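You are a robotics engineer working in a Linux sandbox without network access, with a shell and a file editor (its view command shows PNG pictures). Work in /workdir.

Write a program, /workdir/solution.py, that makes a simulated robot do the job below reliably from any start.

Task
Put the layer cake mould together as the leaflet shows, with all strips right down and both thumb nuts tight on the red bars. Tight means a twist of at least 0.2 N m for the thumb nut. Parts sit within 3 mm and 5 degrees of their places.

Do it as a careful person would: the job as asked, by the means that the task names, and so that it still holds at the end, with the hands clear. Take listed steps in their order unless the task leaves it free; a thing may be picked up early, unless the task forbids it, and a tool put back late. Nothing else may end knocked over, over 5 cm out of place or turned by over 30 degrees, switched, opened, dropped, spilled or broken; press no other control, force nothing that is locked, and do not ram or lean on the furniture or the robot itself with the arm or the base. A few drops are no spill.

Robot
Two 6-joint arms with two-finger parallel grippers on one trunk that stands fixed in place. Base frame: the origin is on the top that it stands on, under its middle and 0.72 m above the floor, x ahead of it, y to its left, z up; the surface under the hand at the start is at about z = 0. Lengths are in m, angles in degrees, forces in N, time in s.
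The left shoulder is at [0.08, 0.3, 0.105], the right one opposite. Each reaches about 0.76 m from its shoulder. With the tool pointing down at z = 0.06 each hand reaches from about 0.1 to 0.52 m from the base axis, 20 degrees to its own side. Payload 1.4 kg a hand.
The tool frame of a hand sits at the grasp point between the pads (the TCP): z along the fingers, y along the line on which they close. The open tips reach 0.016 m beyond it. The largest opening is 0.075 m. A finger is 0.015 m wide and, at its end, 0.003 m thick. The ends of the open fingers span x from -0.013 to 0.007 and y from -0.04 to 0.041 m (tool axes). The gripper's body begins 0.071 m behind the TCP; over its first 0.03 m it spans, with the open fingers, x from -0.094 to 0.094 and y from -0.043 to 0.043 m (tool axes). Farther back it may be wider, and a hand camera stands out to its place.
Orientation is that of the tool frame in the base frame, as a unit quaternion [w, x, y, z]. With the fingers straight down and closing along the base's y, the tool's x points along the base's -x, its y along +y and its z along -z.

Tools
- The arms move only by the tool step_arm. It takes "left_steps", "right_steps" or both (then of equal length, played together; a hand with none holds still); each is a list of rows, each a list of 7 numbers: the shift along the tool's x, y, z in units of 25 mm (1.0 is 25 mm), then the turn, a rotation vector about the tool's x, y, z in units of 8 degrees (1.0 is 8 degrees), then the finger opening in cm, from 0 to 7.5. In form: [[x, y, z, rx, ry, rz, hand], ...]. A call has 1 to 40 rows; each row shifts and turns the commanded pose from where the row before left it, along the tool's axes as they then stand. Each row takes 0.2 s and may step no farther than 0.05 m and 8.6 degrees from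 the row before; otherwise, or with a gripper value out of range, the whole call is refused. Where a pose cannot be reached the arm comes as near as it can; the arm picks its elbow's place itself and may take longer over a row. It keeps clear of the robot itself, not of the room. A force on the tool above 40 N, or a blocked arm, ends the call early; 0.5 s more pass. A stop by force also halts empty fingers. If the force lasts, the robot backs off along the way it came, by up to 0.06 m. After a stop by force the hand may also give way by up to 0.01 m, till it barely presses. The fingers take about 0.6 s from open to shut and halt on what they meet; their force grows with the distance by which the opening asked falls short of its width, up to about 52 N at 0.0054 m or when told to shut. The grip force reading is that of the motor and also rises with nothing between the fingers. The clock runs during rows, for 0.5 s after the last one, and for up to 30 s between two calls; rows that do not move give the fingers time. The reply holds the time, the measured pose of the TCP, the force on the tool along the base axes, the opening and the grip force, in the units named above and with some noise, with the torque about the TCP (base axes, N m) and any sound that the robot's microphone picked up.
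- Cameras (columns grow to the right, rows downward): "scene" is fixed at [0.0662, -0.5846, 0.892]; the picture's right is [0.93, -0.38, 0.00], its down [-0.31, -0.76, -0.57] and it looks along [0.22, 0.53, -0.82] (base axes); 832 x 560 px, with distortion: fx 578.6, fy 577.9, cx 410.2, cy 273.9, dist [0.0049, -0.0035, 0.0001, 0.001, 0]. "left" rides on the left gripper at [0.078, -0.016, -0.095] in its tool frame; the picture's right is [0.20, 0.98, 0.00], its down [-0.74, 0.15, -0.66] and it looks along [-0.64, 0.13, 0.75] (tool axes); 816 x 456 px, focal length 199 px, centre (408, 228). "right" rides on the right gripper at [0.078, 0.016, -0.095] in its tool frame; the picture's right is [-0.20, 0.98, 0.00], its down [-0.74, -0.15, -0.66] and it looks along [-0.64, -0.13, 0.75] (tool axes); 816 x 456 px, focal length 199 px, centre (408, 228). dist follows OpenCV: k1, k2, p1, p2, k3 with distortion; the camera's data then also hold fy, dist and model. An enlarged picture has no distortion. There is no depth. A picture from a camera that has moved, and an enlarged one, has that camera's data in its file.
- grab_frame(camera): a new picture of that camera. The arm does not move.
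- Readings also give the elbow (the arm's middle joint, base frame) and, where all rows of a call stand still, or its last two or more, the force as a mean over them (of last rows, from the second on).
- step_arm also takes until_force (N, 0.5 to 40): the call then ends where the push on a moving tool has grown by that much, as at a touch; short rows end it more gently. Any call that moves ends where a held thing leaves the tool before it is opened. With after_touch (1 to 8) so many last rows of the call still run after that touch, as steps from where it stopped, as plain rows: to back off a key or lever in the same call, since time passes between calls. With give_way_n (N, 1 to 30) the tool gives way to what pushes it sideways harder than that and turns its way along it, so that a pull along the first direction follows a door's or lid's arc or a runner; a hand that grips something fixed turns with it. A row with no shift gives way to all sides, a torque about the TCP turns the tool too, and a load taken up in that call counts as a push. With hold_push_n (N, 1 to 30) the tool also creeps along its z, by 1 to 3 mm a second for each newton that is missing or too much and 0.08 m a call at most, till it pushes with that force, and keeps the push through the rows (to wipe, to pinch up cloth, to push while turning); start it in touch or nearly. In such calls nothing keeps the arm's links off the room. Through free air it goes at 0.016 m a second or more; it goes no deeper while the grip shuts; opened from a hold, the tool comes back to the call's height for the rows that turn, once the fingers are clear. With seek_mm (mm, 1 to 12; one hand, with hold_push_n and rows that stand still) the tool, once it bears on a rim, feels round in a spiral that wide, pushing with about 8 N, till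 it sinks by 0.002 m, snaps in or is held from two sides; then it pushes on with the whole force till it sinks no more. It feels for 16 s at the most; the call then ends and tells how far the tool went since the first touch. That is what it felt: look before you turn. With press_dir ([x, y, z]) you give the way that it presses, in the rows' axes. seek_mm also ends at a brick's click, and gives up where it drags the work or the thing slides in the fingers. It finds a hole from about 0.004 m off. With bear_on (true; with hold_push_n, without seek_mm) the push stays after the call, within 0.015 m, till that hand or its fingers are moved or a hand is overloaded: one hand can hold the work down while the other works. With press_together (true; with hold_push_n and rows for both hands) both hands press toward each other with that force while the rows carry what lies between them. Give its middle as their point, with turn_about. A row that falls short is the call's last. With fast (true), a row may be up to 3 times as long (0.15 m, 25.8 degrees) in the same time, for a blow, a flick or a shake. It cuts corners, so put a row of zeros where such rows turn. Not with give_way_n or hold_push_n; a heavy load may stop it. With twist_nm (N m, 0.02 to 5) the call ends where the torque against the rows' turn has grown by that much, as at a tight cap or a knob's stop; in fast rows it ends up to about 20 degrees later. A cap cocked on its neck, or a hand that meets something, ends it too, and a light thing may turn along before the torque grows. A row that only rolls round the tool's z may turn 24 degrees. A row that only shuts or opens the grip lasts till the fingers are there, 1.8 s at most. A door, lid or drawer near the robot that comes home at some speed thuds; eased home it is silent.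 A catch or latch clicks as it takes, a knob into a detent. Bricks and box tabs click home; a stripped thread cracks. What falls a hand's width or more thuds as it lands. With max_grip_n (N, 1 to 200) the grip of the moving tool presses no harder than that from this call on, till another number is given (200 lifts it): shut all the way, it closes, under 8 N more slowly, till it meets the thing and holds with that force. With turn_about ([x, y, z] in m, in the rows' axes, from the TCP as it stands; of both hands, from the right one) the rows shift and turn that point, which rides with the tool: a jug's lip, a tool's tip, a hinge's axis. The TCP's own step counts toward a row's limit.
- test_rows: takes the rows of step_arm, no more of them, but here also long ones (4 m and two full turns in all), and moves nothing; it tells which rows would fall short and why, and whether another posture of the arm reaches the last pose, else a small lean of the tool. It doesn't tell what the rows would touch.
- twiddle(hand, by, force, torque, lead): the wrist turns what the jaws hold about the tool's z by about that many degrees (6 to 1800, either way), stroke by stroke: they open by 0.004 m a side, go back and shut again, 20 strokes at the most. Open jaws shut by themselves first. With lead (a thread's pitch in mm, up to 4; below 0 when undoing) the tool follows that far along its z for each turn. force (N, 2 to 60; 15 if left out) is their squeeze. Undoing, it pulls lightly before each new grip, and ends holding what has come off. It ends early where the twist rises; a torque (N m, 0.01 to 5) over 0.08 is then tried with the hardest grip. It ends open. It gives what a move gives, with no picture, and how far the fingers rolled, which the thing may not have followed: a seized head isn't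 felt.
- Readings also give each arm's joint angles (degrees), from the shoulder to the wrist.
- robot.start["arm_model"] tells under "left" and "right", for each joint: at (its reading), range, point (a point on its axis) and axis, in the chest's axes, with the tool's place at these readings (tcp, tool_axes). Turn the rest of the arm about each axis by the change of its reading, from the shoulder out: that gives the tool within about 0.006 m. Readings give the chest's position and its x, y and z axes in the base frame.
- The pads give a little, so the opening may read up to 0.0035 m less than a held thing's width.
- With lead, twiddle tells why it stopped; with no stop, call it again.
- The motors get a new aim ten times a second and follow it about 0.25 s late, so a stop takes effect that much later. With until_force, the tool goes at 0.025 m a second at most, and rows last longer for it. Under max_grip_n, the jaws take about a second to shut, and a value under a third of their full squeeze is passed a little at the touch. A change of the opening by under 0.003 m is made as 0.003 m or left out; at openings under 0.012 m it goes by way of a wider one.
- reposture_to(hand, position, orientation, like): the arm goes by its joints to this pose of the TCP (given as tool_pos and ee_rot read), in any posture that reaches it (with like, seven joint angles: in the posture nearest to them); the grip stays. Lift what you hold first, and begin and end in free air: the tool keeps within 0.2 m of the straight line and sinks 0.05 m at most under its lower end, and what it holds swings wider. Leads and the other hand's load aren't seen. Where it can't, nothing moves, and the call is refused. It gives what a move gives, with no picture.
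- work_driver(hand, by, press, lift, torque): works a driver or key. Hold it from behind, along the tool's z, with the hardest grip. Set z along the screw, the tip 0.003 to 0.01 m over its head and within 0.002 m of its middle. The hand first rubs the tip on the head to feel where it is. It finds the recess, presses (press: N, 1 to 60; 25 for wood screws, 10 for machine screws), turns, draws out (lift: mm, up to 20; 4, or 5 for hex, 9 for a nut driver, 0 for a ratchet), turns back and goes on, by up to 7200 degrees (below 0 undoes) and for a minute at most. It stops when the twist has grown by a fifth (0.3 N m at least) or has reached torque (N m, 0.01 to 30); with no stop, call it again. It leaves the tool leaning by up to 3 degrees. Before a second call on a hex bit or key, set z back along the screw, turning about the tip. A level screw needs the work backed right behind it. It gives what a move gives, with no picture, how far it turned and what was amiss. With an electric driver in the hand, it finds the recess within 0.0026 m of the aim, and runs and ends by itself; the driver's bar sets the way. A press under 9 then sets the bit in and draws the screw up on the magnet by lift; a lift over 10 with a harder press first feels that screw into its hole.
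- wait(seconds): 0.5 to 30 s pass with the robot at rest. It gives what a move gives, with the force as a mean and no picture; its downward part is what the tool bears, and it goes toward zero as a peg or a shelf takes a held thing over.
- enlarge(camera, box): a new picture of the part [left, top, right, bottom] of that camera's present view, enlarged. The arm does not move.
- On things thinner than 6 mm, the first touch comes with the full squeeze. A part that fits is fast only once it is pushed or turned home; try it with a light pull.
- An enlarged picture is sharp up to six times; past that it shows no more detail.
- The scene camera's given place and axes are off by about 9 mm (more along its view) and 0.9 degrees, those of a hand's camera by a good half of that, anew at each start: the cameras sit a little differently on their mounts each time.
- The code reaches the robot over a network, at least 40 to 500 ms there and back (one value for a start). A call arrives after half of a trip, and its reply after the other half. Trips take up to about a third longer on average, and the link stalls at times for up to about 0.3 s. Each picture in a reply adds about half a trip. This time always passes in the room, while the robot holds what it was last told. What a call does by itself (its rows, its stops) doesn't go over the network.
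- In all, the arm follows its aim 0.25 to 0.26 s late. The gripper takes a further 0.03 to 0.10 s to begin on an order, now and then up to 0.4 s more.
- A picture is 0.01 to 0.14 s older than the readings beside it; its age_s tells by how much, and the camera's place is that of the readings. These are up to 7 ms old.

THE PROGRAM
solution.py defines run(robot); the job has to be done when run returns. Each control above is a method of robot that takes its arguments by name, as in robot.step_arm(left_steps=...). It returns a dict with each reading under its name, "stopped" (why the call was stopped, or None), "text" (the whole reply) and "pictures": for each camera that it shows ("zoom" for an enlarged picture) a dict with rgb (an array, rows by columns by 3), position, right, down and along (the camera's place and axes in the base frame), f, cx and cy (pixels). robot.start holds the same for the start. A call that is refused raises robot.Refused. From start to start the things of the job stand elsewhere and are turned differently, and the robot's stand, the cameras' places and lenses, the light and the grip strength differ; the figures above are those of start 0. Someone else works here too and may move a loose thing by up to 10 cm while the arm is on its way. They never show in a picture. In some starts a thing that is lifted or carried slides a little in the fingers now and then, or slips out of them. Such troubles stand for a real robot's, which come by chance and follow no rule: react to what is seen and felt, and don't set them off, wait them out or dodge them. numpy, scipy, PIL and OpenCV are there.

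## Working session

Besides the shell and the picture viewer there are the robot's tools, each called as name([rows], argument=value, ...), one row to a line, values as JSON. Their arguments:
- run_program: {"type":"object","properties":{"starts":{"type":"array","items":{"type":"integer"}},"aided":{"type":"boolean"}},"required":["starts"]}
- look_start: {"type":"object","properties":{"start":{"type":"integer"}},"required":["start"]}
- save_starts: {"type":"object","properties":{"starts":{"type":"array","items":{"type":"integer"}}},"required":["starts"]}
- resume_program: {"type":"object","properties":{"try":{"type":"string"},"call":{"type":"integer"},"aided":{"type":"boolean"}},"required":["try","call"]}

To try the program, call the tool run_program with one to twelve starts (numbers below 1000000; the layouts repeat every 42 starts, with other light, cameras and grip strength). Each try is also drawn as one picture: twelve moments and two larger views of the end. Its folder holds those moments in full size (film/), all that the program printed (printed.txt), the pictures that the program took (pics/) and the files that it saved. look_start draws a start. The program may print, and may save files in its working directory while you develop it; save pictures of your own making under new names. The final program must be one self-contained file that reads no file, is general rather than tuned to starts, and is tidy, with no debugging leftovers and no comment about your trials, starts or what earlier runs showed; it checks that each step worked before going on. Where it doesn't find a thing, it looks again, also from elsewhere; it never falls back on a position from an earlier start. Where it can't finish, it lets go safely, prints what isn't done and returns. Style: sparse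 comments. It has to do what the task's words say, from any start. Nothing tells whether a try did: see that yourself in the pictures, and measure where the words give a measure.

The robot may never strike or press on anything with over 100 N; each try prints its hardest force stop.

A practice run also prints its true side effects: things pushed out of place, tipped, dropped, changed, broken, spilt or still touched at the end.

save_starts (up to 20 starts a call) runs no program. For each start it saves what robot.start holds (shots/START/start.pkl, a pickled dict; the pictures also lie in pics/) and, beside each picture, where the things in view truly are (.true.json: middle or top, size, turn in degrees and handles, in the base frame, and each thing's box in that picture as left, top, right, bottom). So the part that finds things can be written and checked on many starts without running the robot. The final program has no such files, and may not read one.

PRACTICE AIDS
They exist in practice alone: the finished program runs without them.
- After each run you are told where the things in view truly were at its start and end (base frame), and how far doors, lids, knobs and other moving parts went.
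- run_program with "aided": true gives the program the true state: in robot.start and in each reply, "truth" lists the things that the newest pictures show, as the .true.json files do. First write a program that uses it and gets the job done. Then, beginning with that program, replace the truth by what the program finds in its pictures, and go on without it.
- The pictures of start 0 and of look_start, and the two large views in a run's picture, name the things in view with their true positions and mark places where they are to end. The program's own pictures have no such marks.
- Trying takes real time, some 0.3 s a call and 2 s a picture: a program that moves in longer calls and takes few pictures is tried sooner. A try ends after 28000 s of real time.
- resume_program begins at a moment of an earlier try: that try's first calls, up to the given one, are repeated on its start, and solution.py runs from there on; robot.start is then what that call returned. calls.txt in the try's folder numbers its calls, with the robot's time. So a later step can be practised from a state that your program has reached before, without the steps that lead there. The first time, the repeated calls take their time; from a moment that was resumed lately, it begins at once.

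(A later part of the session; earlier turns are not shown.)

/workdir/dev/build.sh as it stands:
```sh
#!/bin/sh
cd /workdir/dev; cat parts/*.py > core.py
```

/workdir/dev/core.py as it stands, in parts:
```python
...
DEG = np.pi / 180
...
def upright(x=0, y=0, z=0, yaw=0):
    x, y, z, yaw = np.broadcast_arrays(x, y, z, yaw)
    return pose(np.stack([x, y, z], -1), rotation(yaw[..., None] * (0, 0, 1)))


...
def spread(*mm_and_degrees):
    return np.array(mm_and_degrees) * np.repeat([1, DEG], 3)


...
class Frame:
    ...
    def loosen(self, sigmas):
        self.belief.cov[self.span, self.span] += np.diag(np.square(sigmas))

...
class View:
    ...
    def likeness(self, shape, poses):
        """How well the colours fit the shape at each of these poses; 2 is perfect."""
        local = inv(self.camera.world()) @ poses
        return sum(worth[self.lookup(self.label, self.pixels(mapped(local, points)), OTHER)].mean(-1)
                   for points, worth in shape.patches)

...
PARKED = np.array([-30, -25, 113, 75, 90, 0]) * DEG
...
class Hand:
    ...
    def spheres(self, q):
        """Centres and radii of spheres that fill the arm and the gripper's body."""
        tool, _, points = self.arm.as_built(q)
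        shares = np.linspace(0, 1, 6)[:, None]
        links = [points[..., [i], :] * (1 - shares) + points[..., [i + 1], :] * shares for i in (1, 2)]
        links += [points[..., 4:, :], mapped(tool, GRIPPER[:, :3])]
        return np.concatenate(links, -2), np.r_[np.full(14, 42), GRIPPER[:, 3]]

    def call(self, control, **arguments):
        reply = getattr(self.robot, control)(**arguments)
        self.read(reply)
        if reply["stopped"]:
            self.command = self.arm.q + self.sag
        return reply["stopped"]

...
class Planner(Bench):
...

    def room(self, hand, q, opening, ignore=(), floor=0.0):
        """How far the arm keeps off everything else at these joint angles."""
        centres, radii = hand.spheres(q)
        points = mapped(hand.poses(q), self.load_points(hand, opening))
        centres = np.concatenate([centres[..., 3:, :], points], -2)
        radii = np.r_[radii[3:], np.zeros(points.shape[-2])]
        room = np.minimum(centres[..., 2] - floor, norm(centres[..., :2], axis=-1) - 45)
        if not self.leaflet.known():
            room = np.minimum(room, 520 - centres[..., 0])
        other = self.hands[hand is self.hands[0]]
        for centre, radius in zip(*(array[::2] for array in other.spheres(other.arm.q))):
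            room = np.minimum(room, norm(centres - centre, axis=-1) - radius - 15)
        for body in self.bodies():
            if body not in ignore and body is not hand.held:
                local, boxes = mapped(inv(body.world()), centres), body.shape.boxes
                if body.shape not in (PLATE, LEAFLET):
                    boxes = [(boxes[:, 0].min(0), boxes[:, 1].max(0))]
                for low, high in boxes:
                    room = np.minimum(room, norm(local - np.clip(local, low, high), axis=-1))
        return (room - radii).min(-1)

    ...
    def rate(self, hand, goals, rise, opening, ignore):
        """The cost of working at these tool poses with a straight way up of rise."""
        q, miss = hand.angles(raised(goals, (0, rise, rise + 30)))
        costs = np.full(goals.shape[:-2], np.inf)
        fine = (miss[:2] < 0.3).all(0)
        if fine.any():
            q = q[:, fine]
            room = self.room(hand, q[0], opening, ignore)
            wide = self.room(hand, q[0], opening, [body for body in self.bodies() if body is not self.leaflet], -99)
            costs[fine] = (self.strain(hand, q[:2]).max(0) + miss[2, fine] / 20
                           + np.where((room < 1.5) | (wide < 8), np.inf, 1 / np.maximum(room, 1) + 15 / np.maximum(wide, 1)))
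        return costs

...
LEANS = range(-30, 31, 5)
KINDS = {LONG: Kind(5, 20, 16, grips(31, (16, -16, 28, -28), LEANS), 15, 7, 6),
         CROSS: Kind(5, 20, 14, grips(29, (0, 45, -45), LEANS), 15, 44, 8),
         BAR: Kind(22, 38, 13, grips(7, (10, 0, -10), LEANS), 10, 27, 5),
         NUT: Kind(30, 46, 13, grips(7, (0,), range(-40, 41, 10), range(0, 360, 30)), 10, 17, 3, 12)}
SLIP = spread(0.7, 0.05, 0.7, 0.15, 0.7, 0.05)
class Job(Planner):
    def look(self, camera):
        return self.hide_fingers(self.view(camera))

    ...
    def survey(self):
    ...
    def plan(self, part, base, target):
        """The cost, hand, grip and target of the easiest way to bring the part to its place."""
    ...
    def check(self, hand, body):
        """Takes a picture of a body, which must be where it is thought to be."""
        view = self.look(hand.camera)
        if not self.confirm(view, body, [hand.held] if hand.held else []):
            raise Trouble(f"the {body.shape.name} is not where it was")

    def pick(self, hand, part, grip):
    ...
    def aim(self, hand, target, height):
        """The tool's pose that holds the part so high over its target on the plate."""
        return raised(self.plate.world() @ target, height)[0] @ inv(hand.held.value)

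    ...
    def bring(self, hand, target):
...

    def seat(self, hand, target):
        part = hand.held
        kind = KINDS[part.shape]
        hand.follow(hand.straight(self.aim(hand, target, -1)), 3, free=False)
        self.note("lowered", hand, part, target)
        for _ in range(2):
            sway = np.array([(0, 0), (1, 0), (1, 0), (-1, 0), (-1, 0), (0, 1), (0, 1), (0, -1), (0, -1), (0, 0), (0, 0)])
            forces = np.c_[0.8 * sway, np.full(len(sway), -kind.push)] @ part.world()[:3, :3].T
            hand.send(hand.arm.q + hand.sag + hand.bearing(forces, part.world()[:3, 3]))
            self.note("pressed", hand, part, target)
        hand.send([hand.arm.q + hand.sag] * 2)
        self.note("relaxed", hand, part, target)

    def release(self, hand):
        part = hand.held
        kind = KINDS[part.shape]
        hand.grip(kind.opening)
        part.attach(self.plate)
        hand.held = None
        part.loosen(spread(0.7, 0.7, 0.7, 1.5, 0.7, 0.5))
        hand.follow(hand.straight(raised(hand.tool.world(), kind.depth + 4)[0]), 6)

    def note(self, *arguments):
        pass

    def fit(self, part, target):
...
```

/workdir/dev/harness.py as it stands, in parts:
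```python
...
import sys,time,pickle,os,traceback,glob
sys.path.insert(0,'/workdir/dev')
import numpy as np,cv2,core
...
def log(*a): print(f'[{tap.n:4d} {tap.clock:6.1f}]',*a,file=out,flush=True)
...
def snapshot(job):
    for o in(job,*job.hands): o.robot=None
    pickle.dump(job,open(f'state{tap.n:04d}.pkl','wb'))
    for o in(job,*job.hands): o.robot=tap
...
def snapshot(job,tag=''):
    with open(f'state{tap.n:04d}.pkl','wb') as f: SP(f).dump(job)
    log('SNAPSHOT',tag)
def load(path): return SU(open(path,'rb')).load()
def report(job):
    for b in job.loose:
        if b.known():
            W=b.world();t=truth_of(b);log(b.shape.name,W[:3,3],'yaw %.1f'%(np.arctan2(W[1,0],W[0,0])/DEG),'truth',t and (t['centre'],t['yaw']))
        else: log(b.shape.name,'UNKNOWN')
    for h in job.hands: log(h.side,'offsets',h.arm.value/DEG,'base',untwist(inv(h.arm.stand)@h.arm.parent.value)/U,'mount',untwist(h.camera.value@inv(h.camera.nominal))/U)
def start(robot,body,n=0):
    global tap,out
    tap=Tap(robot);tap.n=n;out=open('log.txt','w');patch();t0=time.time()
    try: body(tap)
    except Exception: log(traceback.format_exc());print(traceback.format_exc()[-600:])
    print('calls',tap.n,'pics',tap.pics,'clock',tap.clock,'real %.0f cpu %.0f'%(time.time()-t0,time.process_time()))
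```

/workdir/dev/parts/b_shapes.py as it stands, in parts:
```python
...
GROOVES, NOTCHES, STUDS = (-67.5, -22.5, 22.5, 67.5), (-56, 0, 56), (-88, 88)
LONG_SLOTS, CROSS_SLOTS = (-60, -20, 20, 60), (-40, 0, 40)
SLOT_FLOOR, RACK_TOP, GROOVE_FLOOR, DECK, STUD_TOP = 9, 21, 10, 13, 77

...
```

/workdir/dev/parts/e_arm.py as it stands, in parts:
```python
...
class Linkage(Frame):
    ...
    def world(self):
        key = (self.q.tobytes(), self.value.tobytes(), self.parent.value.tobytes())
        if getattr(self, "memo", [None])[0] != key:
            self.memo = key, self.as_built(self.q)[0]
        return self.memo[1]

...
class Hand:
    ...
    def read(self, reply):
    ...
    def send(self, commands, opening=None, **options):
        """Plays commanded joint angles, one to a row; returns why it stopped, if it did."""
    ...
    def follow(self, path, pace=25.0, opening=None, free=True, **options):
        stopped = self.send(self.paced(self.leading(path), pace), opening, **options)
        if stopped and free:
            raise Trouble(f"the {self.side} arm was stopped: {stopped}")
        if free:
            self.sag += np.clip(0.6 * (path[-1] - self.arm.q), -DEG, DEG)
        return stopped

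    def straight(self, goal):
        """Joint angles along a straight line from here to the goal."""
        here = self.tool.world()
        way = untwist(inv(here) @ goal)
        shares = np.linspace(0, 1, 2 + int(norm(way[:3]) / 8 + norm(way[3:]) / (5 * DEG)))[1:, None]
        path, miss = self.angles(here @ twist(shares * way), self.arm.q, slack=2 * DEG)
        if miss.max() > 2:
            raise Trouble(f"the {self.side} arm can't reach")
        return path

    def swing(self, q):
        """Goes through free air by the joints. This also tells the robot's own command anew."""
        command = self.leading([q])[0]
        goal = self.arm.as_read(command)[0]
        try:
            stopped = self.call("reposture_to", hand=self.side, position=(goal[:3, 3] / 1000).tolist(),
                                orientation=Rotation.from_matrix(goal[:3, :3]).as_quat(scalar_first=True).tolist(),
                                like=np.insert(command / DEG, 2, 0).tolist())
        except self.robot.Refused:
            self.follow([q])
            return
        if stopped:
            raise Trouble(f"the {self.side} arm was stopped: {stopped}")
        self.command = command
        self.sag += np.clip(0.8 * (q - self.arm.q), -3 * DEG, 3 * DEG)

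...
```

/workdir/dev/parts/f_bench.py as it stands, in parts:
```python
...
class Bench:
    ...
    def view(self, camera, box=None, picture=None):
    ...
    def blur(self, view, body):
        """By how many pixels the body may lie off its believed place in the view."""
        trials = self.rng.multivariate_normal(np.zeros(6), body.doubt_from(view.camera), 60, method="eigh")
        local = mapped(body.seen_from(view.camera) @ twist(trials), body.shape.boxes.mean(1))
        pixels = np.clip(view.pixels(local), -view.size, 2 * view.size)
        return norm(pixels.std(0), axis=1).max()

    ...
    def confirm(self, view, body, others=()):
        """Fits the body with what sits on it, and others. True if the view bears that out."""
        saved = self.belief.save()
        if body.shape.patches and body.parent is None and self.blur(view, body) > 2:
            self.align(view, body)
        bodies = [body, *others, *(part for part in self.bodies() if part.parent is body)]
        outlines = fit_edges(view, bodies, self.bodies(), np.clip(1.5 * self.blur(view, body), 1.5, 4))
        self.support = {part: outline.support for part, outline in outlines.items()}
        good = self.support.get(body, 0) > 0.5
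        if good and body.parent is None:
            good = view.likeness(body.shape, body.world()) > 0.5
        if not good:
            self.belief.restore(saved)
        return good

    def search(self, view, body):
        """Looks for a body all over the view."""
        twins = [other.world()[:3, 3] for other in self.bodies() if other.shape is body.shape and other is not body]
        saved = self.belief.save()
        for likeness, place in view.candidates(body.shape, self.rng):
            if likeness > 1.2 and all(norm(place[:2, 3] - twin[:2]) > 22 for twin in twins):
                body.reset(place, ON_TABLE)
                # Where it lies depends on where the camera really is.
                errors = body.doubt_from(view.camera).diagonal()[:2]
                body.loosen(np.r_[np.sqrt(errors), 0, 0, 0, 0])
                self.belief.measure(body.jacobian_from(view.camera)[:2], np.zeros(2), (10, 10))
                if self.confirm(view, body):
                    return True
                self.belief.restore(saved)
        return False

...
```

```bash
cd /workdir/dev && python - <<'E'
import re
def sub(f,a,b):
    s=open(f).read(); assert a in s,(f,a); open(f,'w').write(s.replace(a,b))
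sub('parts/b_shapes.py','= 9, 21, 10, 13, 77','= 9, 21, 9, 13, 77')
sub('parts/f_bench.py','self.blur(view, body) > 2:','self.blur(view, body) > 5:')
sub('parts/f_bench.py','''        good = self.support.get(body, 0) > 0.5
        if good and body.parent is None:
            good = view.likeness(body.shape, body.world()) > 0.5
''','''        good = self.support.get(body, 0) > 0.5
''')
sub('parts/f_bench.py','''                if self.confirm(view, body):
                    return True''','''                if self.confirm(view, body) and view.likeness(body.shape, body.world()) > 1:
                    return True''')
sub('parts/e_arm.py','self.sag += np.clip(0.6 * (path[-1] - self.arm.q), -DEG, DEG)','self.learn(path[-1], 0.3)')
sub('parts/e_arm.py','self.sag += np.clip(0.8 * (q - self.arm.q), -3 * DEG, 3 * DEG)','self.learn(q, 0.1)')
sub('parts/e_arm.py','''    def straight(self, goal):''','''    def learn(self, q, gain):
        self.sag += gain * np.clip(q - self.arm.q, -DEG, DEG)

    def straight(self, goal):''')
s=open('parts/h_job.py').read()
a=s.index('    def seat(');b=s.index('    def release(')
s=s[:a]+'''    def seat(self, hand, target):
        part = hand.held
        kind = KINDS[part.shape]
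        hand.follow(hand.straight(self.aim(hand, target, -1)), 3, free=False)
        self.note("lowered", hand, part, target)
        hand.follow(hand.straight(self.aim(hand, target, -kind.push)), 3, free=False)
        self.note("pressed", hand, part, target)
        hand.send([hand.arm.q + hand.sag] * 2)
        self.note("relaxed", hand, part, target)
        part.loosen(SLIP + spread(0, 0, 1, 0.5, 0.5, 0))
        self.check(hand, self.plate)
        self.note("seen", hand, part, target)

'''+s[b:]
s=s.replace('15, 7, 6)','15, 7, 8)').replace('15, 44, 8)','15, 44, 12)').replace('10, 27, 5)','10, 27, 8)')
open('parts/h_job.py','w').write(s)
E
./build.sh
cat > /workdir/solution.py <<'E'
import sys; sys.path.insert(0,'/workdir/dev')
import harness as H
from core import *
def body(robot):
    job=Job(robot); job.survey(); H.report(job); H.snapshot(job)
    for p,y in zip(job.longs,GROOVES): job.fit(p,upright(0,y,GROOVE_FLOOR)); H.snapshot(job)
    for p,x in zip(job.crosses,NOTCHES): job.fit(p,upright(x,0,DECK,np.pi/2)); H.snapshot(job)
    for p,x in zip(job.bars,STUDS): job.fit(p,upright(x,0,47,np.pi/2)); H.snapshot(job)
def run(robot): H.start(robot,body)
E
```

```text
(no output)
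```

run_program(starts=[8], aided=true)

```text
start 8: the program ran to its end; ended at 251 s after 137 calls; force stops 0; side effects: none; picture: runs/010_start8/film.png
truly, at the start (base frame, m): mould base plate middle [0.22, -0.045, 0.039], turned 123.0 degrees; long mould strip middle [0.221, 0.238, 0.031], turned -94.0 degrees; long mould strip middle [0.261, 0.236, 0.031], turned -94.0 degrees; long mould strip middle [0.301, 0.233, 0.031], turned -94.0 degrees; long mould strip middle [0.341, 0.231, 0.031], turned -94.0 degrees; cross mould strip middle [0.175, -0.341, 0.029], turned -77.0 degrees; cross mould strip middle [0.214, -0.332, 0.029], turned -77.0 degrees; cross mould strip middle [0.253, -0.324, 0.029], turned -77.0 degrees; clamp bar middle [0.407, -0.329, 0.008], turned 90.0 degrees; clamp bar middle [0.497, -0.202, 0.008], turned 89.0 degrees; thumb nut middle [0.471, -0.054, 0.008], turned -18.0 degrees; thumb nut middle [0.523, 0.085, 0.008], turned 67.0 degrees; long strip holder middle [0.281, 0.235, 0.011], turned -94.0 degrees; cross strip holder middle [0.214, -0.332, 0.011], turned -77.0 degrees; sieve middle [0.67, -0.49, 0.046], turned -100.0 degrees; leaflet middle [0.682, -0.011, 0.133], turned -88.0 degrees
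truly, at the end (base frame, m): mould base plate middle [0.22, -0.045, 0.039], turned 123.0 degrees; long mould strip middle [0.163, -0.081, 0.031], turned -57.0 degrees; long mould strip middle [0.201, -0.057, 0.031], turned -57.0 degrees; long mould strip middle [0.238, -0.032, 0.031], turned -56.0 degrees; long mould strip middle [0.276, -0.007, 0.031], turned 124.0 degrees; cross mould strip middle [0.175, -0.341, 0.029], turned -77.0 degrees; cross mould strip middle [0.214, -0.332, 0.029], turned -77.0 degrees; cross mould strip middle [0.253, -0.324, 0.029], turned -77.0 degrees; clamp bar middle [0.407, -0.329, 0.008], turned 90.0 degrees; clamp bar middle [0.497, -0.202, 0.008], turned 89.0 degrees; thumb nut middle [0.471, -0.054, 0.008], turned -18.0 degrees; thumb nut middle [0.523, 0.085, 0.008], turned 67.0 degrees; cross strip holder middle [0.214, -0.332, 0.011], turned -77.0 degrees; long strip holder middle [0.281, 0.235, 0.011], turned -93.0 degrees
Traceback (most recent call last):
  File "/workdir/dev/harness.py", line 91, in start
    try: body(tap)
         ~~~~^^^^^
  File "solution.py", line 7, in body
    for p,x in zip(job.crosses,NOTCHES): job.fit(p,upright(x,0,DECK,np.pi/2)); H.snapshot(job)
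                                         ~~~~~~~^^^^^^^^^^^^^^^^^^^^^^^^^^^^^
  File "/workdir/dev/core.py", line 1163, in fit
    _, hand, grip, target = self.plan(part, self.plate.world(), target)
    ^^^^^^^^^^^^^^^^^^^^^
ValueError: not enough values to unpack (expected 4, got 1)

calls 137 pics 38 clock 250.3 real 233 cpu 26
```

```bash
cd /workdir/runs/010_start8; grep -v -e swing -e follow log.txt | cut -c1-230 | tail -75
```

```text
[  58  109.6] released long strip off [ 0.26  0.05 -1.73 -0.36 -0.04  0.16] F [-2.3  4.6 -4.2] lag [-0.12 -0.17 -0.78  0.44  0.05 -0.18] gap 20.1 truth ([0.276, -0.007, 0.031], 124.0, 0, [0.009, 0.053])
[  58  109.6] SNAPSHOT 
[  58  109.6] plan long strip 0.35 left lean 0 [-15.5   0.   44. ]
[  62  115.4]   confirm left long strip holder True blur 0.9 moved [ 0.09 -0.08 -0.   -0.03 -0.02 -0.02] like 1.03 l0.70/129 l0.84/196 l0.77/197 l0.79/203 tool [-0.11  0.08 -0.01  0.02 -0.02 -0.03]
[  64  118.2]   confirm left long strip holder True blur 0.9 moved [ 0.05 -0.16 -0.02 -0.03 -0.03 -0.03] like 0.73 l0.78/84 l0.82/199 l0.77/167 l0.82/199 tool [ 0.18 -0.03 -0.26  0.04 -0.03 -0.04]
[  65  121.0]   settle left [-0.96  0.25 -0.68  0.14  0.26 -0.01]
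[  66  122.8]   grip left 0 gap 4.0 57.9
[  71  130.2]   confirm left base plate True blur 1.9 moved [ 0.08 -0.03  0.    0.   -0.    0.  ] like 1.21 b0.83/594 l0.76/136 l0.77/198 tool [-0.17  0.25 -0.06 -0.04 -0.    0.04]
[  71  130.2]   held [14.89  0.02 43.68  0.21  0.44  0.04]
[  77  146.8]   settle left [-0.39 -0.05 -0.25  0.04 -0.17 -0.16]
[  78  146.8]   confirm left base plate True blur 2.8 moved [ 0.05 -0.01  0.    0.    0.   -0.  ] like 1.00 b0.82/451 l0.76/137 l0.78/174 tool [ 0.06  0.31  0.2  -0.02  0.01 -0.01]
[  78  146.8]   held [14.81  0.02 43.89  0.27  0.45  0.03]
[  79  149.9] lowered long strip off [-0.37  1.66 -0.69  0.28  0.12 -0.  ] F [-1.1  1.6  0.4] lag [ 0.18  0.71  0.59 -0.25  0.33 -0.28] gap 4.0 truth ([0.239, -0.032, 0.039], -56.0, 0, [0.016, 0.062])
[  80  151.6] pressed long strip off [-1.11  0.88 -2.24  0.11  0.33 -0.1 ] F [ 4.2 -6.   6.4] lag [-0.02  0.93  1.53 -1.22  0.46 -0.29] gap 4.0 truth ([0.239, -0.032, 0.039], -56.0, 0, [0.016, 0.062])
[  81  153.0] relaxed long strip off [-1.13  0.92 -1.7   0.23  0.36 -0.04] F [ 0.6 -1.5  0.2] lag [ 0.06  0.06  0.03 -0.05  0.11 -0.01] gap 4.0 truth ([0.239, -0.032, 0.039], -56.0, 0, [0.016, 0.062])
[  82  153.0]   confirm left base plate True blur 2.8 moved [ 0.05 -0.    0.    0.    0.   -0.  ] like 0.43 b0.78/437 l0.77/98 l0.78/172 tool [ 0.24  0.65  0.2  -0.02  0.02 -0.03]
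[  82  153.0]   held [14.89  0.04 43.72  0.34  0.76 -0.01]
[  82  153.0] seen long strip off [-0.31  0.3  -1.58  0.3   0.07  0.05] F [ 0.6 -1.5  0.2] lag [ 0.04  0.25 -0.23  0.08  0.12 -0.04] gap 4.0 truth ([0.238, -0.032, 0.031], -56.0, 0, [0.009, 0.053])
[  83  155.9]   grip left 20 gap 20.1 0.0
[  85  157.9]   confirm left base plate True blur 2.0 moved [ 0.01 -0.02  0.    0.    0.   -0.  ] like 1.20 b0.80/473 l0.80/161 l0.75/202 tool [ 0.08 -0.18  0.31 -0.02  0.01  0.07]
[  85  157.9] released long strip off [-0.48 -0.19 -2.14 -0.14  0.23  0.09] F [-3.1  5.4 -3.5] lag [-0.01 -0.28 -0.57  0.32  0.12 -0.28] gap 20.1 truth ([0.238, -0.032, 0.031], -56.0, 0, [0.009, 0.053])
[  85  157.9] SNAPSHOT 
[  85  157.9] plan long strip 0.38 left lean 0 [-15.5   0.   44. ]
[  89  164.5]   confirm left long strip holder True blur 0.8 moved [ 0.09  0.08  0.01 -0.02 -0.01 -0.  ] like 1.16 l0.60/161 l0.83/196 l0.81/194 tool [-0.24 -0.    0.09  0.01 -0.02 -0.03]
[  91  167.2]   confirm left long strip holder True blur 0.8 moved [ 0.11  0.01  0.   -0.02 -0.02 -0.  ] like 0.94 l0.60/152 l0.80/200 l0.78/166 tool [-0.31 -0.32  0.01  0.01 -0.04 -0.03]
[  92  170.0]   settle left [ 0.6  -0.39  1.04 -0.    0.36  0.08]
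[  93  171.9]   grip left 0 gap 4.0 58.3
[  98  179.5]   confirm left base plate True blur 2.0 moved [ 0.06  0.    0.   -0.   -0.    0.01] like 0.58 b0.79/493 l0.74/132 l0.75/246 l0.76/202 tool [-0.19  0.46 -0.06 -0.04 -0.    0.02]
[  98  179.5]   held [13.94  0.13 42.9   0.02  0.14  0.03]
[ 104  195.7]   settle left [-0.39  0.16 -0.1  -0.07 -0.09  0.11]
[ 105  195.7]   confirm left base plate True blur 2.3 moved [ 0.02 -0.03 -0.    0.    0.   -0.  ] like 0.52 b0.79/435 l0.74/133 l0.73/243 l0.78/174 tool [-0.08  0.11  0.23 -0.01  0.01  0.07]
[ 105  195.7]   held [13.99  0.1  43.11  0.09  0.27  0.03]
[ 106  198.8] lowered long strip off [-0.46  0.34 -1.31  0.19 -0.01  0.15] F [ 2.2 -2.1  1.2] lag [ 0.13  0.55  0.67 -0.29  0.27  0.29] gap 4.0 truth ([0.201, -0.056, 0.039], -57.0, 0, [0.017, 0.061])
[ 107  200.4] pressed long strip off [-0.8   1.29 -2.15  0.14  0.21 -0.03] F [ 4.6 -8.6  6.5] lag [ 0.16  0.8   1.73 -1.39  0.48  0.07] gap 4.0 truth ([0.201, -0.056, 0.039], -57.0, 0, [0.017, 0.061])
[ 108  201.9] relaxed long strip off [-1.13  0.76 -1.56  0.08  0.31 -0.09] F [ 1.3 -2.2 -0.7] lag [ 0.04  0.06  0.05 -0.03 -0.08  0.1 ] gap 4.0 truth ([0.201, -0.056, 0.039], -57.0, 0, [0.017, 0.061])
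[ 109  201.9]   confirm left base plate True blur 2.1 moved [ 0.02 -0.01 -0.    0.    0.   -0.  ] like 0.44 b0.78/425 l0.73/94 l0.75/243 l0.76/170 tool [-0.14  0.46  0.04 -0.02  0.03  0.05]
[ 109  201.9]   held [14.05  0.12 43.19  0.22  0.53  0.02]
[ 109  201.9] seen long strip off [-0.26  0.14 -1.85  0.21  0.04 -0.05] F [ 1.3 -2.2 -0.7] lag [ 0.03  0.33 -0.45  0.23 -0.06  0.04] gap 4.0 truth ([0.201, -0.057, 0.031], -56.0, 0, [0.009, 0.053])
[ 110  204.7]   grip left 20 gap 20.1 0.1
[ 112  206.8]   confirm left base plate True blur 1.8 moved [ 0.   -0.02 -0.    0.    0.   -0.  ] like 0.54 b0.77/477 l0.75/246 l0.77/154 l0.76/210 tool [-0.31 -0.27  0.24 -0.01 -0.    0.07]
[ 112  206.8] released long strip off [-0.51 -0.22 -2.33 -0.12  0.18 -0.04] F [ 0.   1.1 -2.3] lag [-0.04 -0.11 -0.75  0.24 -0.07 -0.12] gap 20.1 truth ([0.201, -0.057, 0.031], -56.0, 0, [0.009, 0.053])
[ 112  206.8] SNAPSHOT 
[ 112  206.8] plan long strip 0.48 left lean 0 [-15.5   0.   44. ]
[ 116  213.2]   confirm left long strip holder True blur 0.7 moved [ 0.29  0.19  0.01 -0.01 -0.01  0.04] like 1.08 l0.72/172 l0.78/201 tool [-0.59 -0.29  0.28  0.01 -0.05  0.02]
[ 118  216.0]   confirm left long strip holder True blur 0.8 moved [ 0.11  0.14  0.01 -0.01 -0.01  0.03] like 0.39 l0.73/152 l0.77/204 tool [-0.33 -0.13  0.26  0.01 -0.05  0.03]
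[ 119  218.7]   settle left [ 0.82 -1.14  0.44  0.19  0.27 -0.07]
[ 120  220.6]   grip left 0 gap 4.0 57.9
[ 125  227.9]   confirm left base plate True blur 1.7 moved [ 0.06 -0.05  0.   -0.   -0.    0.  ] like 0.59 b0.77/503 l0.68/133 l0.80/252 l0.72/247 l0.76/196 tool [-0.25  0.46 -0.13 -0.06  0.   -0.01]
[ 125  227.9]   held [13.81  0.07 43.45  0.02  0.14 -0.03]
[ 129  238.7]   settle left [-0.22 -0.08  0.53 -0.06 -0.02  0.07]
[ 130  238.7]   confirm left base plate True blur 2.1 moved [ 0.03 -0.   -0.    0.    0.    0.  ] like 0.28 b0.81/377 l0.74/135 l0.77/248 l0.73/237 l0.81/174 tool [-0.01  0.06  0.18 -0.01  0.06  0.06]
[ 130  238.7]   held [14.02 -0.08 43.62  0.3   0.44 -0.11]
[ 131  241.3] lowered long strip off [-0.69  0.37  1.4   0.23  0.33 -0.05] F [ 1.4 -5.8  0.8] lag [ 0.23 -0.28  0.69 -0.38  0.52  0.44] gap 4.0 truth ([0.163, -0.081, 0.038], -57.0, 0, [0.016, 0.061])
[ 132  243.7] pressed long strip off [-0.71  0.96 -1.67  0.33  0.66 -0.13] F [1.2 2.1 4.1] lag [ 0.22  1.45  0.83 -0.65  0.51  0.42] gap 4.0 truth ([0.163, -0.081, 0.038], -57.0, 0, [0.016, 0.061])
[ 133  245.1] relaxed long strip off [-0.36  0.31 -1.06  0.32  0.6  -0.05] F [-1.2  3.1 -1.8] lag [ 0.08  0.07  0.   -0.14  0.01  0.  ] gap 4.0 truth ([0.163, -0.081, 0.038], -57.0, 0, [0.016, 0.061])
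[ 134  245.1]   confirm left base plate True blur 2.1 moved [-0.02  0.01 -0.    0.   -0.   -0.  ] like 0.27 b0.79/351 l0.71/95 l0.77/240 l0.72/236 l0.77/163 tool [-0.42  0.32  0.21 -0.01  0.02  0.03]
[ 134  245.1]   held [14.38 -0.05 43.64  0.43  1.16 -0.11]
[ 134  245.1] seen long strip off [ 0.12  0.1  -1.25  0.48 -0.05 -0.06] F [-1.2  3.1 -1.8] lag [ 0.03  0.33 -0.4   0.09  0.02 -0.05] gap 4.0 truth ([0.163, -0.081, 0.032], -57.0, 0, [0.009, 0.054])
[ 135  248.1]   grip left 20 gap 20.1 0.1
[ 137  250.3]   confirm left base plate True blur 1.8 moved [-0.   -0.02 -0.    0.    0.    0.  ] like 0.32 b0.74/435 l0.77/252 l0.73/242 l0.82/147 l0.76/212 tool [-0.3  -0.36 -0.11 -0.02  0.    0.07]
[ 137  250.3] released long strip off [ 0.21 -0.39 -1.72 -0.24 -0.53 -0.1 ] F [-1.9  9.9 -3.1] lag [-0.04  0.69 -0.49  0.09  0.01 -0.13] gap 20.1 truth ([0.163, -0.081, 0.031], -57.0, 0, [0.009, 0.053])
[ 137  250.3] SNAPSHOT 
[ 137  250.3] plan cross strip inf
[ 137  250.3] Traceback (most recent call last):
  File "/workdir/dev/harness.py", line 91, in start
    try: body(tap)
         ~~~~^^^^^
  File "solution.py", line 7, in body
    for p,x in zip(job.crosses,NOTCHES): job.fit(p,upright(x,0,DECK,np.pi/2)); H.snapshot(job)
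                                         ~~~~~~~^^^^^^^^^^^^^^^^^^^^^^^^^^^^^
  File "/workdir/dev/core.py", line 1163, in fit
    _, hand, grip, target = self.plan(part, self.plate.world(), target)
    ^^^^^^^^^^^^^^^^^^^^^
ValueError: not enough values to unpack (expected 4, got 1)
```

View /workdir/runs/010_start8/o0137_baseplate.jpg

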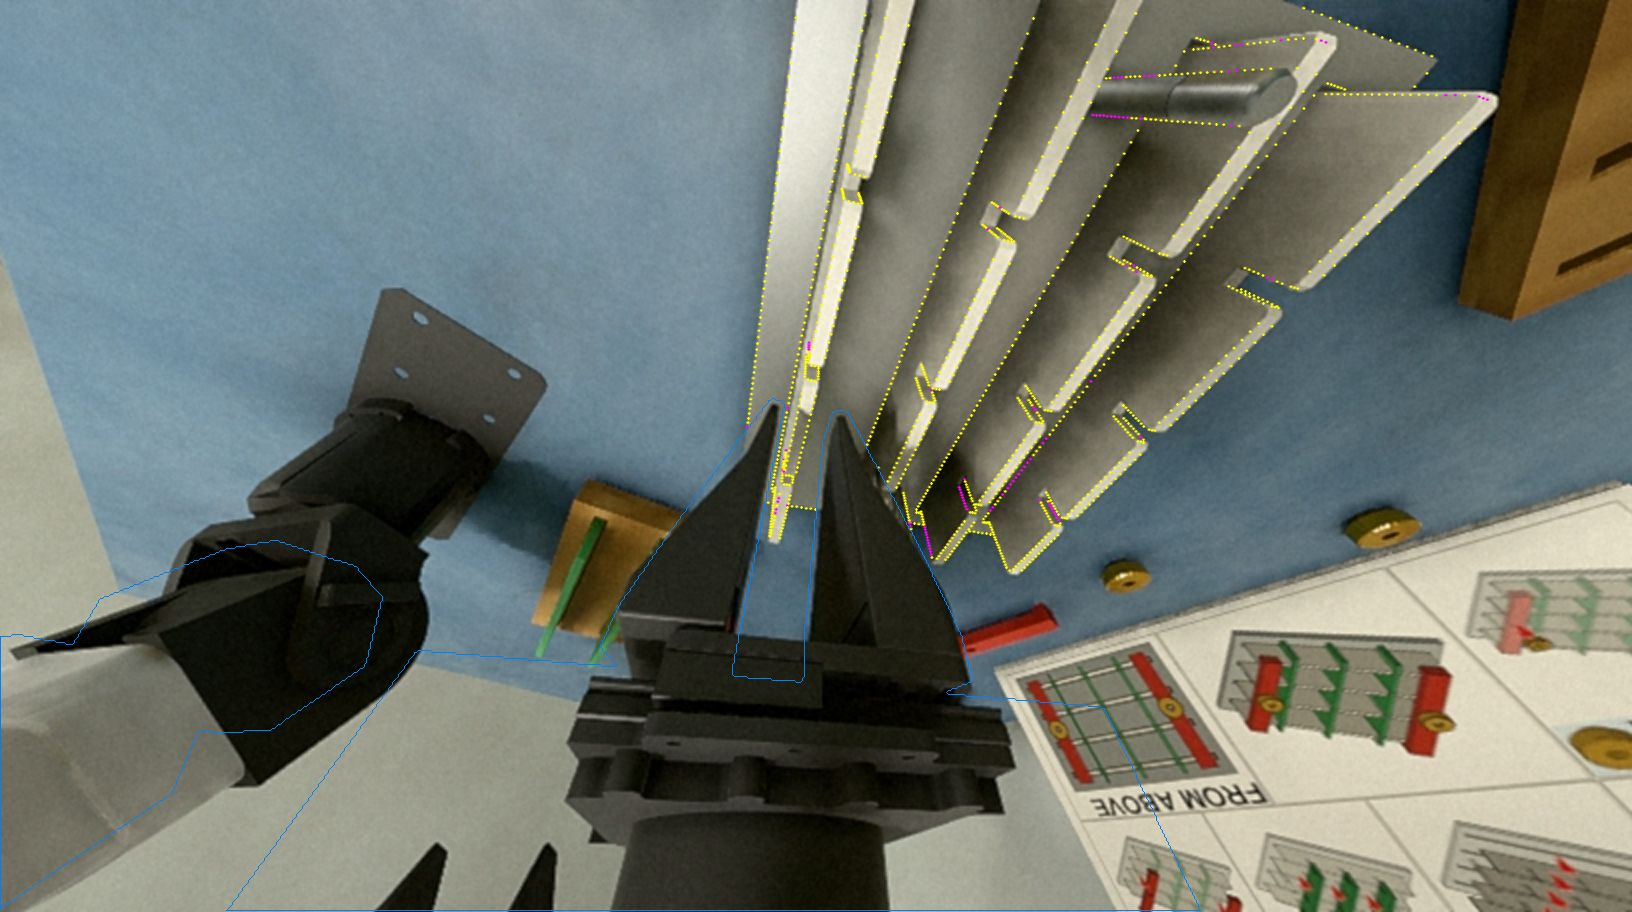

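```bash
cd /workdir/dev && cat > ed.py <<'E'
def sub(f,a,b,n=1):
    f='/workdir/dev/parts/'+f
    import glob; f=glob.glob(f+'*')[0]
    s=open(f).read(); assert a in s,(f,a); assert n==0 or s.count(a)==n,(f,a,s.count(a)); open(f,'w').write(s.replace(a,b))
def between(f,a,b,new):
    import glob; f=glob.glob('/workdir/dev/parts/'+f+'*')[0]
    s=open(f).read(); i=s.index(a); j=s.index(b,i) if b else len(s); open(f,'w').write(s[:i]+new+s[j:])
E
python - <<'E'
from ed import *
sub('g','def room(self, hand, q, opening, ignore=(), floor=0.0):','def room(self, hand, q, opening, ignore=(), floor=0.0, alone=False):')
sub('g','other.spheres(other.arm.q))):','other.spheres(PARKED if alone else other.arm.q))):')
sub('g','room = self.room(hand, q[0], opening, ignore)','room = self.room(hand, q[0], opening, ignore, alone=True)')
sub('g','if body is not self.leaflet], -99)','if body is not self.leaflet], -99, True)')
E
./build.sh
cat > /workdir/solution.py <<'E'
import sys; sys.path.insert(0,'/workdir/dev')
import harness as H
from core import *
def body(robot):
    job=H.load('/workdir/runs/010_start8/state0137.pkl')
    for p,x in zip(job.crosses,NOTCHES): job.fit(p,upright(x,0,DECK,np.pi/2)); H.snapshot(job)
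    for p,x in zip(job.bars,STUDS): job.fit(p,upright(x,0,47,np.pi/2)); H.snapshot(job)
def run(robot): H.start(robot,body,137)
E
```

```text
(no output)
```

resume_program(try="010_start8", call=137, aided=true)

```text
start 8: the program ran to its end; ended at 485 s after 126 calls; force stops 0; side effects: none; picture: runs/011_start8/film.png
truly, at the start (base frame, m): mould base plate middle [0.22, -0.045, 0.039], turned 123.0 degrees; long mould strip middle [0.221, 0.238, 0.031], turned -94.0 degrees; long mould strip middle [0.261, 0.236, 0.031], turned -94.0 degrees; long mould strip middle [0.301, 0.233, 0.031], turned -94.0 degrees; long mould strip middle [0.341, 0.231, 0.031], turned -94.0 degrees; cross mould strip middle [0.175, -0.341, 0.029], turned -77.0 degrees; cross mould strip middle [0.214, -0.332, 0.029], turned -77.0 degrees; cross mould strip middle [0.253, -0.324, 0.029], turned -77.0 degrees; clamp bar middle [0.407, -0.329, 0.008], turned 90.0 degrees; clamp bar middle [0.497, -0.202, 0.008], turned 89.0 degrees; thumb nut middle [0.471, -0.054, 0.008], turned -18.0 degrees; thumb nut middle [0.523, 0.085, 0.008], turned 67.0 degrees; long strip holder middle [0.281, 0.235, 0.011], turned -94.0 degrees; cross strip holder middle [0.214, -0.332, 0.011], turned -77.0 degrees; sieve middle [0.67, -0.49, 0.046], turned -100.0 degrees; leaflet middle [0.682, -0.011, 0.133], turned -88.0 degrees
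truly, at the end (base frame, m): mould base plate middle [0.22, -0.045, 0.039], turned 123.0 degrees; long mould strip middle [0.163, -0.082, 0.031], turned -57.0 degrees; long mould strip middle [0.2, -0.057, 0.031], turned -57.0 degrees; long mould strip middle [0.238, -0.032, 0.031], turned -57.0 degrees; long mould strip middle [0.275, -0.007, 0.031], turned 123.0 degrees; cross mould strip middle [0.249, -0.091, 0.033], turned 33.0 degrees; cross mould strip middle [0.219, -0.045, 0.033], turned 33.0 degrees; cross mould strip middle [0.189, 0.001, 0.033], turned 34.0 degrees; clamp bar middle [0.171, 0.029, 0.055], turned 33.0 degrees; clamp bar middle [0.268, -0.118, 0.055], turned -146.0 degrees; thumb nut middle [0.471, -0.054, 0.008], turned -18.0 degrees; thumb nut middle [0.523, 0.085, 0.008], turned 67.0 degrees; long strip holder middle [0.281, 0.235, 0.011], turned -93.0 degrees; cross strip holder middle [0.213, -0.332, 0.011], turned -77.0 degrees
calls 263 pics 31 clock 484.1 real 219 cpu 14
```

```bash
cd /workdir/runs/011_start8; grep -v -e swing -e follow -e SNAP -e 'held' -e '  grip' log.txt | sed 's/ tool .*//; s/ lag \[[^]]*\]//; s/moved \[[^]]*\]//' | cut -c1-200 | tail -75
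```

```text
[ 137    0.0] plan cross strip 0.51 right lean 0 [-0.5  0.  42. ]
[ 142  258.6]   confirm right cross strip holder True blur 1.9  like 1.20 c0.65/155 c0.81/158 c0.78/180 c0.84/168
[ 144  261.6]   confirm right cross strip holder True blur 1.0  like 0.76 c0.78/87 c0.80/162 c0.79/147 c0.84/158
[ 145  264.2]   settle right [ 0.32  0.83  0.85  0.31  0.27 -0.05]
[ 151  273.6]   confirm right base plate True blur 1.5  like 0.94 b0.82/534 c0.71/108 l0.83/195 l0.79/210 l0.79/222 l0.79/219
[ 154  282.0]   settle right [ 0.05  0.    0.86 -0.04  0.17 -0.13]
[ 155  282.0]   confirm right base plate True blur 1.2  like 0.84 b0.84/503 c0.71/110 l0.81/177 l0.82/193 l0.80/223 l0.80/195
[ 156  287.6] lowered cross strip off [ 0.37 -0.55 -0.03 -0.12 -0.12 -0.21] F [1.1 0.3 2.9] gap 4.0 truth ([0.25, -0.091, 0.076], 34.0, 1, [0.056, 0.097])
[ 157  289.4] pressed cross strip off [ 0.47  0.86 -0.66  0.01 -0.51  0.02] F [2.1 1.6 9.1] gap 4.0 truth ([0.25, -0.091, 0.076], 34.0, 1, [0.056, 0.097])
[ 158  290.9] relaxed cross strip off [ 0.66  0.64 -0.22  0.05 -0.59 -0.05] F [3.1 2.4 0.1] gap 4.0 truth ([0.25, -0.091, 0.076], 34.0, 1, [0.056, 0.097])
[ 159  290.9]   confirm right base plate True blur 1.8  like 0.27 b0.83/382 c0.82/69 l0.83/151 l0.80/171 l0.82/219 l0.73/176
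[ 159  290.9] seen cross strip off [ 0.19  0.75 -1.18  0.24 -0.54  0.1 ] F [3.1 2.4 0.1] gap 4.0 truth ([0.25, -0.091, 0.033], 33.0, 0, [0.013, 0.053])
[ 162  295.6]   confirm right base plate True blur 1.5  like 0.48 b0.84/456 l0.82/175 l0.79/186 l0.82/233 l0.80/186 c0.80/152
[ 162  295.6] released cross strip off [ 0.06  0.68 -1.66  0.14 -0.48 -0.02] F [-0.6 -0.7 -2.1] gap 20.1 truth ([0.25, -0.091, 0.033], 33.0, 0, [0.013, 0.053])
[ 162  295.6] plan cross strip 0.56 right lean -5 [-1.63  0.   41.91]
[ 166  301.9]   confirm right cross strip holder True blur 0.9  like 0.94 c0.79/152 c0.83/152 c0.80/194
[ 168  304.8]   confirm right cross strip holder True blur 0.9  like 0.72 c0.78/138 c0.81/180 c0.82/164
[ 169  307.5]   settle right [ 0.53 -0.7   0.74 -0.05  0.02 -0.15]
[ 174  315.1]   confirm right base plate True blur 1.0  like 0.78 b0.80/489 c0.76/133 l0.82/195 l0.85/178 l0.83/201 l0.77/199 c0.84/185
[ 178  326.1]   settle right [0.15 0.17 0.69 0.13 0.17 0.09]
[ 179  326.1]   confirm right base plate True blur 1.1  like 0.61 b0.78/464 c0.76/134 l0.82/157 l0.84/172 l0.81/201 l0.79/214 c0.85/197
[ 181  332.6]   settle right [-0.55 -0.44  0.14 -0.06 -0.15  0.17]
[ 182  332.6]   confirm right base plate True blur 0.7  like 0.60 b0.78/460 c0.74/133 l0.84/157 l0.83/174 l0.82/200 l0.80/211 c0.85/197
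[ 183  338.2] lowered cross strip off [-0.4  -0.37 -0.43  0.14 -0.35 -0.08] F [ 0.5 -0.2  1.8] gap 4.0 truth ([0.22, -0.045, 0.077], 33.0, 0, [0.057, 0.097])
[ 184  340.0] pressed cross strip off [-0.85  0.44 -0.74  0.16 -0.32  0.07] F [2.3 0.9 8.3] gap 4.0 truth ([0.22, -0.045, 0.077], 33.0, 0, [0.057, 0.097])
[ 185  341.5] relaxed cross strip off [-0.6  -0.1  -0.3   0.25 -0.36  0.03] F [1.  2.5 0.7] gap 4.0 truth ([0.22, -0.045, 0.077], 33.0, 0, [0.057, 0.097])
[ 186  341.5]   confirm right base plate True blur 1.1  like 0.32 b0.78/350 c0.79/90 l0.85/130 l0.80/139 l0.82/199 l0.75/207 c0.85/170
[ 186  341.5] seen cross strip off [-0.47  0.32 -0.9   0.45 -0.24 -0.06] F [1.  2.5 0.7] gap 4.0 truth ([0.219, -0.046, 0.033], 33.0, 0, [0.013, 0.053])
[ 189  346.6]   confirm right base plate True blur 1.0  like 0.46 b0.81/381 l0.82/149 l0.82/154 l0.81/206 l0.78/216 c0.84/157 c0.80/167
[ 189  346.6] released cross strip off [-0.42  0.29 -1.38  0.19 -0.27 -0.03] F [-0.7 -0.3 -2.2] gap 20.1 truth ([0.219, -0.045, 0.033], 33.0, 0, [0.013, 0.053])
[ 189  346.6] plan cross strip 0.73 right lean -5 [-1.63  0.   41.91]
[ 193  353.2]   confirm right cross strip holder True blur 0.8  like 0.93 c0.75/167 c0.82/161
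[ 195  356.0]   confirm right cross strip holder True blur 0.8  like 0.38 c0.74/148 c0.82/180
[ 196  358.8]   settle right [ 0.51 -0.33  0.02  0.18  0.01 -0.26]
[ 201  366.6]   confirm right base plate True blur 0.9  like 0.93 b0.79/489 c0.75/134 l0.83/167 l0.83/181 l0.82/183 l0.82/180 c0.85/200 c0.83/200
[ 206  379.9]   settle right [ 0.3  -0.08  0.66  0.12  0.21  0.06]
[ 207  379.9]   confirm right base plate True blur 1.0  like 0.88 b0.78/452 c0.69/134 l0.81/130 l0.82/166 l0.83/175 l0.79/189 c0.85/199 c0.85/199
[ 208  385.7] lowered cross strip off [ 1.13 -0.13 17.05  0.56 -1.1   0.36] F [ 1.3  2.  14.3] gap 4.0 truth ([0.188, 0.002, 0.077], 33.0, 0, [0.056, 0.097])
[ 209  388.9] pressed cross strip off [-0.67 -0.39 -1.41  0.05 -0.58  0.31] F [1.3 2.  8.9] gap 4.0 truth ([0.188, 0.002, 0.077], 33.0, 0, [0.056, 0.097])
[ 210  390.3] relaxed cross strip off [-0.38 -0.48 -1.05  0.02 -0.71  0.32] F [2.3 0.8 0.7] gap 4.0 truth ([0.188, 0.002, 0.077], 33.0, 0, [0.056, 0.097])
[ 211  390.3]   confirm right base plate True blur 1.0  like 0.84 b0.77/309 c0.79/92 l0.85/89 l0.82/128 l0.83/171 l0.75/177 c0.83/192 c0.84/170
[ 211  390.3] seen cross strip off [-0.31 -0.73 -0.88  0.39 -0.29  0.25] F [2.3 0.8 0.7] gap 4.0 truth ([0.189, 0.001, 0.033], 34.0, 0, [0.013, 0.053])
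[ 214  395.4]   confirm right base plate True blur 0.9  like 0.82 b0.79/372 l0.80/105 l0.78/141 l0.81/175 l0.76/179 c0.84/195 c0.83/158 c0.80/181
[ 214  395.4] released cross strip off [-0.26 -0.93 -1.44 -0.1  -0.29  0.27] F [-0.4  0.  -2.8] gap 20.1 truth ([0.189, 0.001, 0.033], 34.0, 0, [0.013, 0.053])
[ 214  395.4] plan clamp bar 0.86 right lean 0 [-9.5  0.  20. ]
[ 218  402.2]   confirm right clamp bar True blur 1.8  like 1.88 c0.88/211
[ 220  404.9]   confirm right clamp bar True blur 2.0  like 1.48 c0.82/211
[ 221  407.4]   settle right [-0.44  0.22 -1.03 -0.22 -0.14  0.19]
[ 226  414.8]   confirm right base plate True blur 1.5  like 0.03 b0.67/261 c0.87/139 l0.84/144 l0.80/145 l0.83/147 l0.71/55 c0.85/149 c0.79/148 c0.84/131
[ 229  423.0]   settle right [ 0.25  0.33  0.14  0.17  0.06 -0.11]
[ 230  423.0]   confirm right base plate True blur 1.6  like 0.11 b0.72/227 c0.88/138 l0.87/123 l0.79/137 l0.83/139 l0.87/54 c0.80/131 c0.81/151 c0.81/131
[ 231  427.6] lowered clamp bar off [-0.27  0.5  -0.14  0.15 -0.07 -0.16] F [2.1 1.5 3.4] gap 21.1 truth ([0.267, -0.118, 0.082], -146.0, 0, [0.074, 0.091])
[ 232  429.3] pressed clamp bar off [ 0.09  0.03 -0.44  0.16 -0.13 -0.07] F [ 4.6  3.2 10.1] gap 21.1 truth ([0.267, -0.118, 0.082], -146.0, 0, [0.074, 0.091])
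[ 233  430.7] relaxed clamp bar off [ 0.48 -0.06  0.11  0.16 -0.19 -0.06] F [-1.3 -1.4  0. ] gap 21.1 truth ([0.267, -0.118, 0.082], -146.0, 0, [0.074, 0.091])
[ 234  430.7]   confirm right base plate True blur 2.0  like -0.08 b0.65/232 c0.87/132 l0.85/115 l0.79/128 l0.82/125 l0.38/39 c0.84/100 c0.81/135 c0.76/127
[ 234  430.7] seen clamp bar off [ 0.3  -0.11 -0.22  0.39 -0.29  0.1 ] F [-1.3 -1.4  0. ] gap 21.1 truth ([0.267, -0.118, 0.055], -146.0, 1, [0.047, 0.063])
[ 237  435.8]   confirm right base plate True blur 1.5  like 0.19 b0.71/277 c0.88/206 l0.86/117 l0.79/139 l0.81/142 l0.45/45 c0.80/98 c0.79/137 c0.80/129
[ 237  435.8] released clamp bar off [ 0.31 -0.   -0.13  0.7  -0.36  0.06] F [-0.6 -0.8 -2.9] gap 38.1 truth ([0.267, -0.118, 0.055], -146.0, 0, [0.047, 0.063])
[ 237  435.8] plan clamp bar 1.17 right lean -5 [-8.37  0.   19.91]
[ 241  442.2]   confirm right clamp bar True blur 1.8  like 1.71 c0.88/211
[ 243  444.9]   confirm right clamp bar True blur 1.9  like 1.40 c0.88/211
[ 244  447.5]   settle right [ 0.67 -0.99  0.08  0.01 -0.21  0.13]
[ 249  455.1]   confirm right base plate True blur 1.0  like 0.86 b0.78/311 c0.88/135 c0.88/211 l0.83/124 l0.86/135 l0.84/135 l0.56/96 c0.85/182 c0.86/182 c0.75/75
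[ 255  471.4]   settle right [ 0.84 -0.17  0.72 -0.02  0.06  0.04]
[ 256  471.4]   confirm right base plate True blur 1.0  like 0.64 b0.75/273 c0.88/134 c0.88/212 l0.85/79 l0.78/150 l0.83/150 l0.42/113 c0.84/180 c0.85/180 c0.81/124
[ 257  475.9] lowered clamp bar off [-0.96  0.56  0.02 -0.06 -0.13 -0.18] F [0.4 1.2 0.8] gap 21.1 truth ([0.17, 0.028, 0.082], 33.0, 1, [0.073, 0.09])
[ 258  477.5] pressed clamp bar off [-0.05 -0.13 -0.78 -0.15 -0.12 -0.02] F [3.8 5.7 9. ] gap 21.1 truth ([0.17, 0.028, 0.082], 33.0, 1, [0.073, 0.09])
[ 259  479.0] relaxed clamp bar off [ 0.06 -0.16 -0.24 -0.18 -0.09 -0.02] F [ 0.   0.9 -0.1] gap 21.1 truth ([0.17, 0.028, 0.082], 33.0, 1, [0.073, 0.09])
[ 260  479.0]   confirm right base plate True blur 1.1  like 0.62 b0.79/206 c0.85/128 c0.86/177 l0.85/73 l0.79/118 l0.82/135 l0.77/115 c0.84/179 c0.85/179 c0.85/125
[ 260  479.0] seen clamp bar off [ 0.07 -0.61 -0.12  0.09 -0.03 -0.11] F [ 0.   0.9 -0.1] gap 21.1 truth ([0.17, 0.029, 0.055], 33.0, 1, [0.047, 0.064])
[ 263  484.1]   confirm right base plate True blur 1.0  like 0.53 b0.74/279 c0.87/195 c0.88/206 l0.75/129 l0.72/150 l0.82/140 l0.78/114 c0.83/179 c0.86/174 c0.81/140
[ 263  484.1] released clamp bar off [ 0.   -0.44 -0.1   0.56 -0.09 -0.14] F [-1.2 -2.  -2.4] gap 38.1 truth ([0.171, 0.029, 0.055], 33.0, 0, [0.047, 0.063])
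```

```bash
cat > /workdir/solution.py <<'E'
import sys; sys.path.insert(0,'/workdir/dev')
import harness as H
from core import *
def body(robot):
    job=H.load('/workdir/runs/011_start8/state0263.pkl')
    for n in job.nuts:
        for x in STUDS: job.plan(n,job.plate.world(),upright(x,0,63))
    part=job.nuts[0]
    _, hand, grip, target = job.plan(part, job.plate.world(), upright(-88,0,63))
    job.pick(hand,part,grip); job.bring(hand,target); H.snapshot(job)
    job.note('brought',hand,part,target)
    for z in (14,12,10,8,6):
        hand.follow(hand.straight(job.aim(hand, target, z)), 2, free=False)
        job.check(hand,job.plate); job.note('z%d'%z,hand,part,target)
    H.snapshot(job)
    hand.send([hand.arm.q + hand.sag] * 2)
    for k in range(3):
        hand.call('twiddle',hand=hand.side,by=360,lead=1.25,torque=0.3) if 0 else None
        r=robot.twiddle(hand=hand.side,by=360,lead=1.25,torque=0.3); hand.read(r); H.log(r['text'])
        v=job.look(hand.camera); job.note('tw',hand,part,target)
def run(robot): H.start(robot,body,263)
E
```

```text
(no output)
```

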